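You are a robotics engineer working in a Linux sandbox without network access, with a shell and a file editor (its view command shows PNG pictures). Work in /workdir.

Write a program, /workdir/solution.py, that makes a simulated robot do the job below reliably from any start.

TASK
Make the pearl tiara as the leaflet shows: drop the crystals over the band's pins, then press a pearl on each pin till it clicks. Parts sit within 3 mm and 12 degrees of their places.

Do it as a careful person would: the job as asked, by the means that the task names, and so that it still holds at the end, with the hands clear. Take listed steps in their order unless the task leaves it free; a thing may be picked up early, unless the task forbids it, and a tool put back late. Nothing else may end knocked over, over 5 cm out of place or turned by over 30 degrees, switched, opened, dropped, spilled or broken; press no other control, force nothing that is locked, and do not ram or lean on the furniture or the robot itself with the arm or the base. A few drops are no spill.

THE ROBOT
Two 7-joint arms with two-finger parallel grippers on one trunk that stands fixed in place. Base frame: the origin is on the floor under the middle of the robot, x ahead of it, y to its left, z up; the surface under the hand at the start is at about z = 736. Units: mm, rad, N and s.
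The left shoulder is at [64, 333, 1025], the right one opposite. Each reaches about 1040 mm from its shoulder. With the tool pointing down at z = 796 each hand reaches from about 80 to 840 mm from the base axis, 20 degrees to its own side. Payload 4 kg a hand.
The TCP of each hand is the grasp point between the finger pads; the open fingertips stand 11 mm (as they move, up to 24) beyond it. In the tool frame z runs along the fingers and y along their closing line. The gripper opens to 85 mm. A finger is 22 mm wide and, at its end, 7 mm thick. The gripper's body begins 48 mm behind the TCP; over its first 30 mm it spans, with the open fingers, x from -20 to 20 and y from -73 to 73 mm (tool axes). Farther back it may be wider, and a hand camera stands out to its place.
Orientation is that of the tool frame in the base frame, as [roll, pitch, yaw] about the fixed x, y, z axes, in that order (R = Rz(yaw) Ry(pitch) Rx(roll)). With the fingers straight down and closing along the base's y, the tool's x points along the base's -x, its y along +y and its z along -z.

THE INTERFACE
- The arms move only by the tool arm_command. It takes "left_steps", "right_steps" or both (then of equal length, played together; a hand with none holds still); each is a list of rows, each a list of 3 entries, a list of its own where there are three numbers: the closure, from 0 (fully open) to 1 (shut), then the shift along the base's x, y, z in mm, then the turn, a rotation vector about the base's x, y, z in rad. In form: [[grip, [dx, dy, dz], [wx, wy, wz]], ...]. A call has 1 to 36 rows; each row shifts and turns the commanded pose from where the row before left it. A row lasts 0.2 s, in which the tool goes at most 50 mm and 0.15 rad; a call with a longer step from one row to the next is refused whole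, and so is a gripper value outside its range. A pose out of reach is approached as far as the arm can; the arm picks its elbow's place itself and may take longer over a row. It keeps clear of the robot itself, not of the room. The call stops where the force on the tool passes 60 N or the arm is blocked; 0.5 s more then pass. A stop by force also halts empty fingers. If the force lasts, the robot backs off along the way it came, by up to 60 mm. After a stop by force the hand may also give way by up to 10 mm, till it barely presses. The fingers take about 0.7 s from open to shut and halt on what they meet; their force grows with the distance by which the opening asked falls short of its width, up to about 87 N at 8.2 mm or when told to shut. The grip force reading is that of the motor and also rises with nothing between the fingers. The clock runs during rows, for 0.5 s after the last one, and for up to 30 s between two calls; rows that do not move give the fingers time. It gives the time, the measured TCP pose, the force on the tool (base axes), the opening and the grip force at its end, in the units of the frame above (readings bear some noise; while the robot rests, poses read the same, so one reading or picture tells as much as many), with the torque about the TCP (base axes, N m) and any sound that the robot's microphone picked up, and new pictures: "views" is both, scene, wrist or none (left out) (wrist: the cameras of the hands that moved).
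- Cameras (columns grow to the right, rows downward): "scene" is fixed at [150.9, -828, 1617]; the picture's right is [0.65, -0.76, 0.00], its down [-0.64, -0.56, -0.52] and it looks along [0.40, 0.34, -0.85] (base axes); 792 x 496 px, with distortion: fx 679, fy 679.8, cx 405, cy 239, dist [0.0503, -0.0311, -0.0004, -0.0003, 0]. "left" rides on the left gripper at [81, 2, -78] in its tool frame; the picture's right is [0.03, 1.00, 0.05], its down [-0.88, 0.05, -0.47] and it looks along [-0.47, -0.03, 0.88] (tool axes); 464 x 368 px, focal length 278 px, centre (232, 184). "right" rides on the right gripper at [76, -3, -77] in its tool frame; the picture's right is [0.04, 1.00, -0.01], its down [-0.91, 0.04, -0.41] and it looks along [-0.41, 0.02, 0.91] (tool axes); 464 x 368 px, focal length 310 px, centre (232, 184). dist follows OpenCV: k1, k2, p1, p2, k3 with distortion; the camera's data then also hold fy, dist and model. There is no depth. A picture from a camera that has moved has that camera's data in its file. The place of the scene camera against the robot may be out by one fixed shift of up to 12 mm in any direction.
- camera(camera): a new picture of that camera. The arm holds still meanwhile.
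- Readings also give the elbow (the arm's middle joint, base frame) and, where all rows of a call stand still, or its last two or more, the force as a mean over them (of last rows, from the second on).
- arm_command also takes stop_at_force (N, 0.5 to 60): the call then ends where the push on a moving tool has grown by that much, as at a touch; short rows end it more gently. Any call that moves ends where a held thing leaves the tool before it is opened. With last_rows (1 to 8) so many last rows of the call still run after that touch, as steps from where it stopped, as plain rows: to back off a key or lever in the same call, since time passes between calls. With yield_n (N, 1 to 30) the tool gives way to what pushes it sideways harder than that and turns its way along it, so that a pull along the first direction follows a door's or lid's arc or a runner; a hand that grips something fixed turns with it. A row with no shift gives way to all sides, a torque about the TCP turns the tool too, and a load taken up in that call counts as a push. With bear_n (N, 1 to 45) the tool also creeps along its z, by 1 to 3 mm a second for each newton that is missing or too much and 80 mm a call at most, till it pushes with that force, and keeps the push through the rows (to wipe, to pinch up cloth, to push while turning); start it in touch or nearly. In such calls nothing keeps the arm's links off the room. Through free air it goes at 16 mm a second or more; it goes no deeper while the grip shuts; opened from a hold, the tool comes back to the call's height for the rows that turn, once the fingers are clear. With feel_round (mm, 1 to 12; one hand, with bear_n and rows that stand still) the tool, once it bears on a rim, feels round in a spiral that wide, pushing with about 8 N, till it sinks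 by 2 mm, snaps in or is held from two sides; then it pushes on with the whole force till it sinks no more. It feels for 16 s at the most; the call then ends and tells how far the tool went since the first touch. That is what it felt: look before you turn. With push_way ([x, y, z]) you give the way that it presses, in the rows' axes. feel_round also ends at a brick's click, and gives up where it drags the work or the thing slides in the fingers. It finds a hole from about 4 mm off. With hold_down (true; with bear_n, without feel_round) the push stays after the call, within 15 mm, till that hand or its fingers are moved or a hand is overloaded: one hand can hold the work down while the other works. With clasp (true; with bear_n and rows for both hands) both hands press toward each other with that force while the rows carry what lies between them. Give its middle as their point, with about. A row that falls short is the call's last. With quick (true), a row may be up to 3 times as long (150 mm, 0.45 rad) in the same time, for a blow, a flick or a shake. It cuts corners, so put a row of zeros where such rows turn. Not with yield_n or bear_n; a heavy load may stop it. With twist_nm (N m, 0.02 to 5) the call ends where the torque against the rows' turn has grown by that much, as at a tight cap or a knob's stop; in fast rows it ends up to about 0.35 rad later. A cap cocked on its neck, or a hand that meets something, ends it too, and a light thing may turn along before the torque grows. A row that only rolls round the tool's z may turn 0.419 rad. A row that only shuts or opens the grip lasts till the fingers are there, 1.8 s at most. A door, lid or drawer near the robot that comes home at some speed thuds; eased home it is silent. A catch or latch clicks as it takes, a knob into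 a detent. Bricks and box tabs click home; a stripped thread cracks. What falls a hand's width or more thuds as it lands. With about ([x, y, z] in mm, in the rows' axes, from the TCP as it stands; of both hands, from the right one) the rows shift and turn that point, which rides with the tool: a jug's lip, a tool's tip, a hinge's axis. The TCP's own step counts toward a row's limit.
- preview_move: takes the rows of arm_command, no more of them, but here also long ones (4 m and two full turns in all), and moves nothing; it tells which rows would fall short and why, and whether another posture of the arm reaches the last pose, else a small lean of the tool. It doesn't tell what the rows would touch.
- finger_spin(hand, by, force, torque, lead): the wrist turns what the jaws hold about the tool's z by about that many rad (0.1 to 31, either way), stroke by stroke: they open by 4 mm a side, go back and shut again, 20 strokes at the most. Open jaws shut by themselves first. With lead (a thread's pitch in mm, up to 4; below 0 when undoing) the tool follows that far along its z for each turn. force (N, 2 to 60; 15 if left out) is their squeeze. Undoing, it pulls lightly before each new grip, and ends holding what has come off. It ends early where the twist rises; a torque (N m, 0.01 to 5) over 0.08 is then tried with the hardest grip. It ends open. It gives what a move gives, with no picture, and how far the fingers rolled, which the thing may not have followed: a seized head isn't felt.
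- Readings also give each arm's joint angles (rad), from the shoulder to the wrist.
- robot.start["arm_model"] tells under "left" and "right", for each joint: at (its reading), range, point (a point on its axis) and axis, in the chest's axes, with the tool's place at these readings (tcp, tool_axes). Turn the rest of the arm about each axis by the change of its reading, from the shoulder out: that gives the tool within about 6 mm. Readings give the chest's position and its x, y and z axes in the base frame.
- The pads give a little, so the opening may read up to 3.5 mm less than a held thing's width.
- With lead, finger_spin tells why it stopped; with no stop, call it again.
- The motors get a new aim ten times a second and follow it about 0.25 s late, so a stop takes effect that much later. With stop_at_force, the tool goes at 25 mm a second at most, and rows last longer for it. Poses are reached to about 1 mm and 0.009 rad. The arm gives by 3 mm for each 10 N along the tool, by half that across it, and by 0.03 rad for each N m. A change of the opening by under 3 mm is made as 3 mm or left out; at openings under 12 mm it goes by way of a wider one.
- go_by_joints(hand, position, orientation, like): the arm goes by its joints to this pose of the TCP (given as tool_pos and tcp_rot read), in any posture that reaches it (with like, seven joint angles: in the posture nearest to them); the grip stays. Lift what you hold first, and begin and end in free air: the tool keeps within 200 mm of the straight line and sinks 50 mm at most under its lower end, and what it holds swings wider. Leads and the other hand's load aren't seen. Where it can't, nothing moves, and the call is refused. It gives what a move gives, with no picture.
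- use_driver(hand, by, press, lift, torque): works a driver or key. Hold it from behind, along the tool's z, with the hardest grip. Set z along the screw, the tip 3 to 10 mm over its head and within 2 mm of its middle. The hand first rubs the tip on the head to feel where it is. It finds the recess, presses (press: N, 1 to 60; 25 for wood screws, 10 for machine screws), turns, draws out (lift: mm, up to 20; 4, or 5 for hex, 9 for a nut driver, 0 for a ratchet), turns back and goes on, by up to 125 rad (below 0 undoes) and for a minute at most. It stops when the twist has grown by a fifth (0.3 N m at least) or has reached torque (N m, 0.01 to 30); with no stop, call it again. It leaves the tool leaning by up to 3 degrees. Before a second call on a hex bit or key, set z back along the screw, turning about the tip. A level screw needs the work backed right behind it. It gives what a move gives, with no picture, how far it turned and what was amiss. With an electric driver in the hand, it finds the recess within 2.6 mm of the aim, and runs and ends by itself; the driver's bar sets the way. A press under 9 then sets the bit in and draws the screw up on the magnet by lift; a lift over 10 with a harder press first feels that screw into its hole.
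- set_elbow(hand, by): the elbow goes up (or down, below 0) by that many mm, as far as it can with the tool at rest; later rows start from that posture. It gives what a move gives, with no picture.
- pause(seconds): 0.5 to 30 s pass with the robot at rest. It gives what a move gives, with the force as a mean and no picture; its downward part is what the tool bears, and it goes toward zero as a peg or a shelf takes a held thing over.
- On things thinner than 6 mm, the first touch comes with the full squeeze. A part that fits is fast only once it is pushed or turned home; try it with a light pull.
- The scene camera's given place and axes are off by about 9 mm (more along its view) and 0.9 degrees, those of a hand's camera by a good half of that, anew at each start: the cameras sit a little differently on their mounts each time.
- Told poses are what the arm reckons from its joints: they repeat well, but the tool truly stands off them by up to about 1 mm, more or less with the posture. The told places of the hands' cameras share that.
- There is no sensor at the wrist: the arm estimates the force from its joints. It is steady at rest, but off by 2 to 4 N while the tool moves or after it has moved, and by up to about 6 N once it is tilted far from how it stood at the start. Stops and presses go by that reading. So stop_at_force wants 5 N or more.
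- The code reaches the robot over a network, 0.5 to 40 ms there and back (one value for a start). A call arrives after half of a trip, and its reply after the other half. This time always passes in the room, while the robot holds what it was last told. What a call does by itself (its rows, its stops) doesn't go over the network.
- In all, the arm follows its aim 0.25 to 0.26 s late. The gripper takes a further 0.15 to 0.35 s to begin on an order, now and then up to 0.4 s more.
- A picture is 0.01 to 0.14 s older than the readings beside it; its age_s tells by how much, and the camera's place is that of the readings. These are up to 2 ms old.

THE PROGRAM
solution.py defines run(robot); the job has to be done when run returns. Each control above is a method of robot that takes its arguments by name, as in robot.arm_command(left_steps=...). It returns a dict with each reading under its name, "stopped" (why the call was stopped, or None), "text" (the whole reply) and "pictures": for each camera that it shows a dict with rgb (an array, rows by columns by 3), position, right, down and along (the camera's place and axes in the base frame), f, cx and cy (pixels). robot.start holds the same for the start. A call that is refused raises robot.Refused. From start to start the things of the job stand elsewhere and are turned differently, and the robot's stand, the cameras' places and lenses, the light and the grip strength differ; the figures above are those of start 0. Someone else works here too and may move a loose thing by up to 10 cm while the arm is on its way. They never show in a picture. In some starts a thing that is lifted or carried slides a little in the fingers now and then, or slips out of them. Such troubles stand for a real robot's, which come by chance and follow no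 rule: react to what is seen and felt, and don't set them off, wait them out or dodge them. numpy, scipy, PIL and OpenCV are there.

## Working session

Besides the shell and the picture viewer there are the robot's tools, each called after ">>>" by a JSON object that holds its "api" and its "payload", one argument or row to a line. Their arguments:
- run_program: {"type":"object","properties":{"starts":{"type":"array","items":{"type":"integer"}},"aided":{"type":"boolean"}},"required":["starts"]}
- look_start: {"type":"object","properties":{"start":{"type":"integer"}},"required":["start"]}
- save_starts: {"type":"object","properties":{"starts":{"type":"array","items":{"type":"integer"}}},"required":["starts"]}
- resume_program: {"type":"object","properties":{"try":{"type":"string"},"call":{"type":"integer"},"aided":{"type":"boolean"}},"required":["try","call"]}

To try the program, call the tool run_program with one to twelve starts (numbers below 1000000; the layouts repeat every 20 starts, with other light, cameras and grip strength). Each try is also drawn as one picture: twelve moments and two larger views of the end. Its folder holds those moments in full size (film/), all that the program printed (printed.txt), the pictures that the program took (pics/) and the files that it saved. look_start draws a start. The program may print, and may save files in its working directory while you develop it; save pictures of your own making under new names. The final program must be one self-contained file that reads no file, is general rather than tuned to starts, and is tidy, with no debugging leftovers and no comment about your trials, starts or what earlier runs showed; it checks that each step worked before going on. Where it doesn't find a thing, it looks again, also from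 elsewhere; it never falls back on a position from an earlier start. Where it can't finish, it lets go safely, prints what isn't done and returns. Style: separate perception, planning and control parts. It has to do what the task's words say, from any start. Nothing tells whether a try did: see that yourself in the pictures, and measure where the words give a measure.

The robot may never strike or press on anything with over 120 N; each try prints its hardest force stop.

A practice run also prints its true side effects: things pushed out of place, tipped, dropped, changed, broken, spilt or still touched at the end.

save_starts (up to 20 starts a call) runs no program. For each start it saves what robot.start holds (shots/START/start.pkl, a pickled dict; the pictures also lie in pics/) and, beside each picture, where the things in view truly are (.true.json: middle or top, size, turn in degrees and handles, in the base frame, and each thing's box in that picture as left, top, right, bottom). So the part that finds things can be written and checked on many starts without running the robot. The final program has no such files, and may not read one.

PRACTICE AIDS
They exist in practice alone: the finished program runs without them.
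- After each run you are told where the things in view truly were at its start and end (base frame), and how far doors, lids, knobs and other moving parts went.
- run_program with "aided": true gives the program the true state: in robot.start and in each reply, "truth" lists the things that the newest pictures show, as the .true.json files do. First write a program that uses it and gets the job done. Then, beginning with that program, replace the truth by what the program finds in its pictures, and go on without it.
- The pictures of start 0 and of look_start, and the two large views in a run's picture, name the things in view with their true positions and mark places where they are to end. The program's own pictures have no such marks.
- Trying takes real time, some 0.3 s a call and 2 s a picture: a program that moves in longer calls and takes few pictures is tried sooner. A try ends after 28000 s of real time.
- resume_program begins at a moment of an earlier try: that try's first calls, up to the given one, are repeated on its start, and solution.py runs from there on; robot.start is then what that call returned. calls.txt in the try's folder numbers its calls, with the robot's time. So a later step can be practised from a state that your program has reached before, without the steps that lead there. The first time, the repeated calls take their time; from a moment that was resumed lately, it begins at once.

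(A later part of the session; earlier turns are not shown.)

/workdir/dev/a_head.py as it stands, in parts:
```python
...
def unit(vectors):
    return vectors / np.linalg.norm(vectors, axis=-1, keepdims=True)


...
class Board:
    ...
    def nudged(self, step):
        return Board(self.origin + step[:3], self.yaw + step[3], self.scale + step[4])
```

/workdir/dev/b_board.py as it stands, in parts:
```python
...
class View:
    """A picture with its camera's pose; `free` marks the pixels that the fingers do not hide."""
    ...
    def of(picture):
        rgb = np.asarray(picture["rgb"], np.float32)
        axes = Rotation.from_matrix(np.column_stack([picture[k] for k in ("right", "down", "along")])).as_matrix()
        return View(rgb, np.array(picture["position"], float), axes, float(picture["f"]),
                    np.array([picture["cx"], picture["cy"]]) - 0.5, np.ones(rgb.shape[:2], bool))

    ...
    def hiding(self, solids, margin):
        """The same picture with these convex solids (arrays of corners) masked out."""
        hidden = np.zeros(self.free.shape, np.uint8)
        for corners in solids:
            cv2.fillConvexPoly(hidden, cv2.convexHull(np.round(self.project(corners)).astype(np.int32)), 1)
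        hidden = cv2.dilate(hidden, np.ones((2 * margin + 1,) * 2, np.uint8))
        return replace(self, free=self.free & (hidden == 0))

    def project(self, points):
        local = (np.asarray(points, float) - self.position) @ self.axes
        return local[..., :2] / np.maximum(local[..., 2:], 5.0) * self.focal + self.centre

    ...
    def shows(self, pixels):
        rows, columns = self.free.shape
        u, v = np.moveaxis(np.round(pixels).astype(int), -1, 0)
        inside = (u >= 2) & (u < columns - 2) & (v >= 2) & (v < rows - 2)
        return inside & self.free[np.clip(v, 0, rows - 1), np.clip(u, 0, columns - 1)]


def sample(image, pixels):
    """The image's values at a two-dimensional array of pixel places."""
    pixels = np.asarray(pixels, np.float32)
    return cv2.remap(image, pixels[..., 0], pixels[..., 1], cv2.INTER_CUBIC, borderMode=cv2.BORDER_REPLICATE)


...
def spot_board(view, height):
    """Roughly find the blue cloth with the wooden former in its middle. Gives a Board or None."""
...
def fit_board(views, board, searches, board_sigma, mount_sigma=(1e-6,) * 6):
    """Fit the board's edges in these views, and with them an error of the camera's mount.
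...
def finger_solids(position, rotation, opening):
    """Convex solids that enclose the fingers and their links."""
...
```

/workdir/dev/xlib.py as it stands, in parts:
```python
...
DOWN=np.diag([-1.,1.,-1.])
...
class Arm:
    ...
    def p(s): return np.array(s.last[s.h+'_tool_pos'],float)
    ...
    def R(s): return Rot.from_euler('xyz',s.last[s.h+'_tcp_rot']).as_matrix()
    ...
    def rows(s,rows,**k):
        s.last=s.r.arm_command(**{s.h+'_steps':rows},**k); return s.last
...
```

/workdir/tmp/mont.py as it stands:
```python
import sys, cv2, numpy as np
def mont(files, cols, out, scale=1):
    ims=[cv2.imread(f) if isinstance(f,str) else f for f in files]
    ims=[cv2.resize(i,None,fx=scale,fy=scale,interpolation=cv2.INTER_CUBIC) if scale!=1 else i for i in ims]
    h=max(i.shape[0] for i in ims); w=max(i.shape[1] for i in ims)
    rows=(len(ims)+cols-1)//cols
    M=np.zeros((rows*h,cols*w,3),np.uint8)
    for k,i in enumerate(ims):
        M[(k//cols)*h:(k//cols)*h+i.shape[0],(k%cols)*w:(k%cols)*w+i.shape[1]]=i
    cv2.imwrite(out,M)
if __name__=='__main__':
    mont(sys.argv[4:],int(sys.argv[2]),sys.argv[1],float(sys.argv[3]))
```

```bash
cd /workdir && d=$(ls -d runs/* | tail -1); head -c 1300 $d/printed.txt; python3 - $d <<'E'
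import pickle,cv2,sys
sys.path.insert(0,'tmp')
from mont import mont
L=pickle.load(open(sys.argv[1]+'/log.pkl','rb'))
ims=[o['pictures']['right']['rgb'][...,::-1] for o in L]
mont([i[170:290,170:290] for k,i in enumerate(ims) if k%5],4,'tmp/a.png',4)
E
```

```text
 2.1 [ 450.4 -625.2  799.8] [-3.14, -0.004, -3.14] F [ 0.5  0.5 -1.4] w 19.9 0.0 None
0.3:[0.  0.1 0. ] 0.3:[0.  0.  0.1] 0.3:[ 0.3 -0.4 -0.1] 0.3:[0.2 0.1 0.3] -0.3:[0.  0.  0.1] -0.3:[0.1 0.1 0.1] -0.3:[-0.1  0.   0. ] 1:[0. 0. 0.] -1:[0. 0. 0.] 0:[0. 0. 0.] 0:[0. 0. 0.]
0.3:[0. 0. 0.] 0.3:[-0.5  0.8 -0.2] 0.3:[-0.1 -0.1 -0.1] 0.3:[0.  0.1 0. ] -0.3:[ 0.  -0.1  0. ] -0.3:[0. 0. 0.] -0.3:[0. 0. 0.] 1:[0. 0. 0.] -1:[0. 0. 0.] 0:[0. 0. 0.] 0:[0.  0.1 0. ]
0.3:[ 0.  -0.1  0. ] 0.3:[0. 0. 0.] 0.3:[ 0.9 -0.6  1.5] 0.3:[ 0.   0.1 -0.1] -0.3:[0. 0. 0.] -0.3:[0. 0. 0.] -0.3:[-0.2 -0.2 -1.4] 1:[-0.1 -0.1  1.5] -1:[-0.1  0.3 -1.1] 0:[0. 0. 0.] 0:[0.1 0.  0. ]
 27.0 [ 449.4 -624.9  779.7] [3.14, 0.002, -3.14] F [ 0.3 -1.  -0.9] w 19.9 0.1 None
touch 30.0 [ 449.7 -624.7  771.1] [3.14, 0.002, -3.14] F [ 1.5 -0.5  0.5] w 19.9 0.1 stopped in row 13 (right hand): the force on the tool changed by as much as was asked; the commanded pose now lies on the row's line, as far along as the tool got
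 31.1 [ 449.7 -624.8  771.1] [3.14, 0.002, -3.14] F [ 1.5 -0.5  0.4] w 19.9 0.0 None
 31.8 [ 449.7 -624.8  771.1] [3.14, 0.002, -3.14] F [ 1.5 -0.6  0.2] w 19.9 0.1 None
 32.5 [ 449.7 -624.6  772. ] [3.14, 0.002, -3.14] F [ 1.6 -1.1  0.1] w 19.9 0.1 None
 33.3 [ 449.7 -624.8  773. ] [3.14, 0.002, -3.14] F [
```

View /workdir/tmp/a.png

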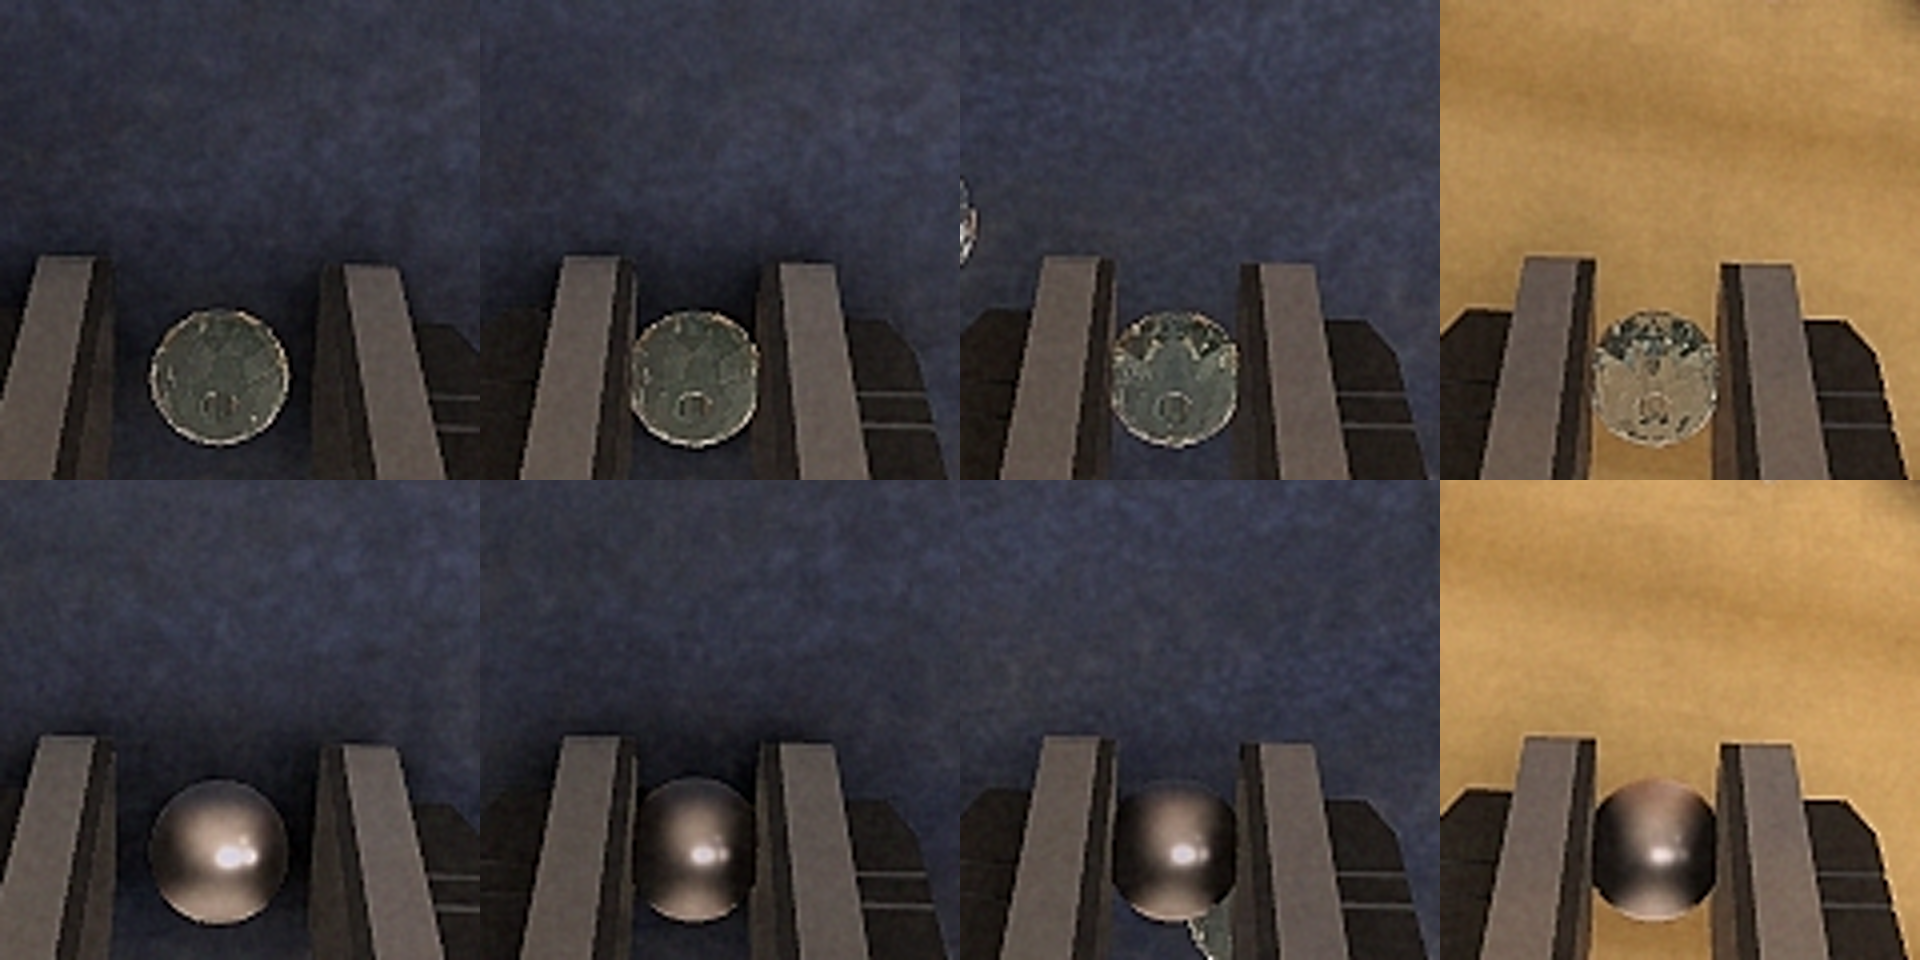

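```bash
cd /workdir && cat dev/xlib.py dev/a_head.py dev/b_board.py - > solution.py <<'E'
def run(robot):
    import sys; sys.stdout=open('out.txt','w',buffering=1)
    a=Arm(robot)
    cmd=a.p.copy()
    def mv(steps,tag='',**k):
        nonlocal cmd
        t=a.last['time']
        a.rows([[a.grip,list(map(float,s)),[0,0,0]] for s in steps],**k); cmd=cmd+np.sum(steps,0)
        rv=Rot.from_matrix(a.R@DOWN.T).as_rotvec()*1e3
        print(tag,'%.1fs'%(a.last['time']-t),'cmd',cmd,'err',a.p-cmd,'rot',rv.round(0),a.last['right_joint angles'])
    mv([(np.array([470,-505,870])-cmd)/8]*8,'go')
    for rep in range(2):
        for k in range(6): mv([[0,0,-3]],'dn3')
        mv([[0,0,18]],'up')
    for k in range(5): mv([[0,0,-1]]*4,'dn1x4')
    mv([[0,0,20]],'up')
    for k in range(5): mv([[0,0,-1]]*4,'dn1x4 stop',stop_at_force=8)
    for d in ([0,0],[0,0],[.4,0],[.4,0],[0,.4],[0,.4],[-.8,-.8]):
        mv([[d[0],d[1],10],[0,0,0]]+[[0,0,-2]]*5,'updown')
    for k in range(3): mv([[0,0,0]]*8,'wait')
    for k in range(6):
        t=np.arange(17);amp=4*(1-t/16.);P=amp[:,None]*np.c_[np.sin(t*np.pi/2),np.cos(t*np.pi/2),np.sin(t*np.pi/1.5)];P[0]=0
        mv(np.diff(P,axis=0)+np.array([.3,.2,0])/16,'dither')
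    for k in range(6): mv([[0,0,-.25]]*12,'slow')
E
```

```text
(no output)
```

>>> {"api": "run_program", "payload": {
  "starts": [0],
  "aided": true
}}

```text
start 0: the program ran to its end; ended at 86 s after 48 calls; force stops 0; side effects: none; picture: runs/006_start0/film.png
truly, at the start (base frame, mm): green tiara crystal middle [565.0, -375.0, 752.0], turned -177.0 degrees; green tiara crystal middle [571.0, -620.0, 752.0], turned 111.0 degrees; pink tiara crystal middle [510.0, -682.0, 752.0], turned 65.0 degrees; large blue tiara crystal middle [483.0, -667.0, 753.0], turned 92.0 degrees; large blue tiara crystal middle [422.0, -677.0, 753.0], turned 33.0 degrees; green tiara crystal middle [481.0, -635.0, 752.0], turned -10.0 degrees; pink tiara crystal middle [519.0, -353.0, 752.0], turned -46.0 degrees; green tiara crystal middle [476.0, -324.0, 752.0], turned -145.0 degrees; round tiara pearl middle [493.0, -392.0, 753.0], turned -54.0 degrees; round tiara pearl middle [603.0, -414.0, 753.0], turned 174.0 degrees; round tiara pearl middle [622.0, -368.0, 753.0], turned -105.0 degrees; tiara drop pearl middle [478.0, -370.0, 757.0], turned 41.0 degrees; round tiara pearl middle [430.0, -595.0, 753.0], turned -140.0 degrees; round tiara pearl middle [555.0, -668.0, 753.0], turned 152.0 degrees; round tiara pearl middle [539.0, -629.0, 753.0], turned 134.0 degrees; tiara band middle [506.0, -510.0, 768.0], turned -99.0 degrees
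truly, at the end (base frame, mm): green tiara crystal middle [571.0, -620.0, 752.0], turned 111.0 degrees; pink tiara crystal middle [510.0, -682.0, 752.0], turned 65.0 degrees; large blue tiara crystal middle [483.0, -667.0, 753.0], turned 92.0 degrees; large blue tiara crystal middle [422.0, -677.0, 753.0], turned 33.0 degrees; green tiara crystal middle [481.0, -635.0, 752.0], turned -10.0 degrees; pink tiara crystal middle [519.0, -353.0, 752.0], turned -46.0 degrees; green tiara crystal middle [476.0, -324.0, 752.0], turned -145.0 degrees; round tiara pearl middle [493.0, -392.0, 753.0], turned -54.0 degrees; round tiara pearl middle [603.0, -414.0, 753.0], turned 174.0 degrees; round tiara pearl middle [622.0, -368.0, 753.0], turned -105.0 degrees; tiara drop pearl middle [478.0, -370.0, 757.0], turned 41.0 degrees; round tiara pearl middle [430.0, -595.0, 753.0], turned -140.0 degrees; round tiara pearl middle [555.0, -668.0, 753.0], turned 152.0 degrees; round tiara pearl middle [539.0, -629.0, 753.0], turned 134.0 degrees; tiara band middle [506.0, -510.0, 768.0], turned -99.0 degrees; blue project board middle [529.0, -514.0, 745.0], turned -99.0 degrees
```

```bash
cd /workdir && d=$(ls -d runs/* | tail -1); cat $d/out.txt | tr -s ' '
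```

```text
go 2.1s cmd [ 470. -505. 870.] err [ 0.5 -0.5 -0.8] rot [-2. -0. 0.] [0.017, 0.583, 0.632, 1.789, -0.424, 0.908, -2.34]
dn3 0.8s cmd [ 470. -505. 867.] err [ 0.6 -0.5 -0.2] rot [-1. -2. 0.] [0.016, 0.586, 0.63, 1.792, -0.429, 0.901, -2.335]
dn3 0.7s cmd [ 470. -505. 864.] err [ 0.6 -0.5 -0.8] rot [-1. -0. 0.] [0.014, 0.593, 0.627, 1.796, -0.435, 0.894, -2.332]
dn3 0.7s cmd [ 470. -505. 861.] err [ 0.8 -0.4 -0.1] rot [-1. -2. 0.] [0.012, 0.595, 0.625, 1.799, -0.436, 0.887, -2.328]
dn3 0.8s cmd [ 470. -505. 858.] err [ 0.5 -0.5 -0.3] rot [-1. -2. 0.] [0.01, 0.6, 0.621, 1.803, -0.442, 0.878, -2.325]
dn3 0.7s cmd [ 470. -505. 855.] err [ 0. 0.2 -0.5] rot [-1. -2. 0.] [0.009, 0.606, 0.618, 1.81, -0.447, 0.869, -2.321]
dn3 0.7s cmd [ 470. -505. 852.] err [ 0.8 0. -0.3] rot [-1. -2. 0.] [0.005, 0.611, 0.614, 1.81, -0.45, 0.862, -2.318]
up 0.8s cmd [ 470. -505. 870.] err [ 0.7 -0.2 -0.1] rot [-2. -2. 0.] [0.021, 0.581, 0.635, 1.791, -0.426, 0.908, -2.337]
dn3 0.7s cmd [ 470. -505. 867.] err [ 0.6 -0.4 -0.3] rot [-1. -0. 0.] [0.017, 0.588, 0.634, 1.792, -0.431, 0.902, -2.334]
dn3 0.7s cmd [ 470. -505. 864.] err [ 0.7 -0.3 -0.5] rot [-1. -0. 0.] [0.016, 0.593, 0.63, 1.796, -0.436, 0.894, -2.33]
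dn3 0.7s cmd [ 470. -505. 861.] err [ 0.8 -0.4 -0.1] rot [-1. -2. 0.] [0.014, 0.597, 0.627, 1.799, -0.44, 0.887, -2.327]
dn3 0.8s cmd [ 470. -505. 858.] err [ 0.5 -0.3 -0.5] rot [-2. -0. 0.] [0.012, 0.602, 0.623, 1.803, -0.443, 0.878, -2.323]
dn3 0.7s cmd [ 470. -505. 855.] err [ 1.1 -0.3 -0.2] rot [-2. -2. 2.] [0.01, 0.607, 0.621, 1.806, -0.449, 0.871, -2.32]
dn3 0.7s cmd [ 470. -505. 852.] err [ 0.6 -0.1 -0.2] rot [-1. -2. 0.] [0.007, 0.611, 0.618, 1.81, -0.452, 0.864, -2.316]
up 0.8s cmd [ 470. -505. 870.] err [ 0.1 -0.1 0.3] rot [-2. -4. 0.] [0.023, 0.579, 0.639, 1.792, -0.428, 0.908, -2.335]
dn1x4 1.3s cmd [ 470. -505. 866.] err [0.4 0. 0. ] rot [-1. -2. 0.] [0.019, 0.588, 0.635, 1.796, -0.435, 0.901, -2.332]
dn1x4 1.3s cmd [ 470. -505. 862.] err [ 0.7 0. -0.3] rot [-1. -2. 0.] [0.017, 0.595, 0.63, 1.799, -0.44, 0.89, -2.327]
dn1x4 1.4s cmd [ 470. -505. 858.] err [ 0.8 -0.5 -0.4] rot [-2. -2. 2.] [0.012, 0.602, 0.627, 1.803, -0.447, 0.88, -2.321]
dn1x4 1.3s cmd [ 470. -505. 854.] err [ 0.2 -0.4 -0.8] rot [-1. -0. 0.] [0.01, 0.609, 0.623, 1.81, -0.452, 0.867, -2.316]
dn1x4 1.3s cmd [ 470. -505. 850.] err [ 0.4 -0.3 -0.5] rot [-1. -0. 0.] [0.007, 0.616, 0.618, 1.812, -0.457, 0.859, -2.311]
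up 0.8s cmd [ 470. -505. 870.] err [ 0.2 -0.5 0.2] rot [-2. -2. 0.] [0.024, 0.581, 0.641, 1.792, -0.429, 0.909, -2.334]
dn1x4 stop 1.3s cmd [ 470. -505. 866.] err [ 0.5 -0.4 -0.2] rot [-1. -2. 0.] [0.021, 0.59, 0.637, 1.794, -0.436, 0.901, -2.328]
dn1x4 stop 1.3s cmd [ 470. -505. 862.] err [ 0.3 -0.1 0. ] rot [-1. -2. 0.] [0.019, 0.595, 0.634, 1.799, -0.442, 0.89, -2.325]
dn1x4 stop 1.4s cmd [ 470. -505. 858.] err [ 0.7 -0.6 -0.2] rot [-2. -2. 0.] [0.016, 0.602, 0.63, 1.803, -0.447, 0.88, -2.32]
dn1x4 stop 1.3s cmd [ 470. -505. 854.] err [ 0.1 0. -0.4] rot [-1. -0. 0.] [0.012, 0.609, 0.625, 1.81, -0.454, 0.869, -2.314]
dn1x4 stop 1.3s cmd [ 470. -505. 850.] err [ 0.6 -0.1 -0.1] rot [-1. -2. 0.] [0.009, 0.616, 0.621, 1.812, -0.459, 0.86, -2.309]
updown 2.0s cmd [ 470. -505. 850.] err [ 0.5 -0.2 -0.8] rot [-1. -0. 0.] [0.01, 0.618, 0.623, 1.812, -0.461, 0.86, -2.309]
updown 1.9s cmd [ 470. -505. 850.] err [ 0.3 -0.2 -0.5] rot [-1. -0. 0.] [0.01, 0.616, 0.625, 1.813, -0.463, 0.86, -2.307]
updown 1.9s cmd [ 470.4 -505. 850. ] err [ 0.5 -0.6 -0.3] rot [-1. -0. 0.] [0.01, 0.618, 0.625, 1.81, -0.463, 0.862, -2.307]
updown 1.9s cmd [ 470.8 -505. 850. ] err [ 0.2 -0.4 -0.6] rot [-1. -0. 0.] [0.012, 0.62, 0.627, 1.81, -0.464, 0.862, -2.306]
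updown 2.0s cmd [ 470.8 -504.6 850. ] err [ 0.7 -0.1 -0.1] rot [-1. -2. 0.] [0.014, 0.618, 0.628, 1.81, -0.464, 0.864, -2.307]
updown 1.9s cmd [ 470.8 -504.2 850. ] err [ 0.3 0. -0.3] rot [-1. -0. 2.] [0.005, 0.614, 0.609, 1.812, -0.45, 0.859, -2.32]
updown 1.9s cmd [ 470. -505. 850.] err [ 0.4 0. -0.3] rot [-1. -0. 0.] [0.003, 0.613, 0.611, 1.813, -0.452, 0.857, -2.318]
wait 2.2s cmd [ 470. -505. 850.] err [ 0.5 0. -0.1] rot [-1. -2. 0.] [0.003, 0.613, 0.611, 1.812, -0.452, 0.857, -2.318]
wait 2.1s cmd [ 470. -505. 850.] err [ 0.5 0. -0.1] rot [-1. -2. 0.] [0.003, 0.613, 0.611, 1.813, -0.452, 0.857, -2.318]
wait 2.1s cmd [ 470. -505. 850.] err [ 0.5 0. -0.1] rot [-1. -2. 0.] [0.003, 0.613, 0.611, 1.813, -0.452, 0.857, -2.318]
dither 3.8s cmd [ 470.3 -504.8 850. ] err [ 1.2 -0.3 -0.7] rot [-1. -2. 0.] [0.005, 0.616, 0.613, 1.81, -0.456, 0.859, -2.316]
dither 3.7s cmd [ 470.6 -504.6 850. ] err [ 1.4 -0.9 -0.8] rot [-1. -2. 0.] [0.005, 0.618, 0.616, 1.808, -0.457, 0.86, -2.314]
dither 3.7s cmd [ 470.9 -504.4 850. ] err [ 1.7 -0.6 -1.6] rot [-1. -2. 0.] [0.007, 0.621, 0.618, 1.808, -0.461, 0.859, -2.313]
dither 3.7s cmd [ 471.2 -504.2 850. ] err [ 2.1 -1.3 -1. ] rot [-2. -2. 0.] [0.009, 0.621, 0.62, 1.805, -0.463, 0.862, -2.311]
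dither 3.8s cmd [ 471.5 -504. 850. ] err [ 3. -1.4 -1.6] rot [-1. -2. 0.] [0.01, 0.625, 0.621, 1.801, -0.466, 0.864, -2.311]
dither 3.7s cmd [ 471.8 -503.8 850. ] err [ 3.2 -1.6 -2.4] rot [-1. -2. 0.] [0.012, 0.628, 0.623, 1.799, -0.468, 0.864, -2.309]
slow 2.9s cmd [ 471.8 -503.8 847. ] err [ 3.5 -1.5 -1.2] rot [-1. -2. 0.] [0.01, 0.632, 0.621, 1.801, -0.471, 0.86, -2.307]
slow 3.0s cmd [ 471.8 -503.8 844. ] err [ 3.8 -1.5 -1.2] rot [-2. -2. 0.] [0.009, 0.637, 0.618, 1.805, -0.475, 0.852, -2.302]
slow 2.9s cmd [ 471.8 -503.8 841. ] err [ 3.6 -1.5 -0.3] rot [-1. -2. 0.] [0.007, 0.641, 0.616, 1.806, -0.478, 0.846, -2.3]
slow 2.9s cmd [ 471.8 -503.8 838. ] err [ 3.7 -1.7 0.5] rot [-1. -2. 0.] [0.005, 0.644, 0.614, 1.808, -0.482, 0.843, -2.299]
slow 3.0s cmd [ 471.8 -503.8 835. ] err [ 3.4 -1.5 0.4] rot [-1. -2. 0.] [0.003, 0.649, 0.611, 1.812, -0.487, 0.834, -2.293]
slow 2.9s cmd [ 471.8 -503.8 832. ] err [ 3.1 -1.5 1.6] rot [-1. -2. 0.] [0.002, 0.651, 0.609, 1.813, -0.489, 0.829, -2.292]
```

```bash
cd /workdir && cat > tmp/common.py <<'E'
import sys,pickle,time,json,os,glob
sys.path.insert(0,'/workdir/tmp')
from mont import mont
for _f in sorted(glob.glob('/workdir/dev/[a-h]_*.py')): exec(compile(open(_f).read(),_f,'exec'))
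np.set_printoptions(precision=2,suppress=True,linewidth=200)
def view_of(o,mount=np.zeros(6),margin=10):
    return View.of(o['pictures']['right']).nudged(mount).hiding(finger_solids(np.array(o['right_tool_pos']),Rotation.from_euler('xyz',o['right_tcp_rot']).as_matrix(),o['right_grip_width']),margin)
KN={'green tiara crystal':'green','pink tiara crystal':'pink','large blue tiara crystal':'blue','round tiara pearl':'pearl','tiara drop pearl':'drop'}
def calib4(s):
    L=pickle.load(open(f'/workdir/runs/004_start{s}/log.pkl','rb'));V=[view_of(o) for o in L]
    b=spot_board(V[2],752)
    b,_,q=fit_board(V[2:3],b,(12,8,5,3,2),(10,10,.01,.1,.05))
    b,m,q=fit_board(V[1:],b,(20,12,7,4,3,2,1.5),(10,10,10,.05,.05),(6,6,8,.015,.015,.015))
    return [view_of(o,m,3) for o in L],b,m,[(KN[t['name']],np.array(t['centre'])) for t in L[0]['truth'] if t['name'] in KN]
def bgr(v): return np.clip(v.rgb[...,::-1],0,255).astype(np.uint8)
def crop(v,P,half=11,n=110):
    d=unit(P-v.position);a=unit(np.cross(v.axes[:,1],d));b=np.cross(d,a);t=np.linspace(-half,half,n)
    return np.clip(sample(v.rgb,v.project(P+t[None,:,None]*a+t[:,None,None]*b)),0,255).astype(np.uint8)[...,::-1].copy()
E
cat > tmp/t2.py <<'E'
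from common import *
I=[]
for s in (0,2,4,7,9,13,17,18):
    V,b,m,T=calib4(s)
    for k,P in sorted(T,key=lambda t:t[0])[:]:
        c=[v for v in V if v.shows(v.project(P+np.array([[9,0,0],[-9,0,0],[0,9,0],[0,-9,0]]))).all()]
        v=min(c,key=lambda v:np.linalg.norm((v.position-P)*[2,2,1]));I.append(crop(v,P))
    if s==0:
        L=pickle.load(open('runs/002_start0/log.pkl','rb'));v=View.of(L[12]['pictures']['right']).nudged(m)
        J=[crop(v,P,12,480) for k,P in T if np.linalg.norm(P[:2]-[478,-360])<40];print([(k,np.degrees(np.arccos(-unit(P-v.position)[2]))) for k,P in T if np.linalg.norm(P[:2]-[478,-360])<40])
mont(I,15,'tmp/a.png');mont(J,3,'tmp/b.png');mont(['tmp/a.png','tmp/b.png'],1,'tmp/a.png');cv2.imwrite('tmp/a.png',cv2.imread('tmp/a.png')[:1360])
E
python3 tmp/t2.py
```

```text
[('green', np.float64(59.9360907500455)), ('pearl', np.float64(62.00650510777534)), ('drop', np.float64(60.34807481438151))]
```

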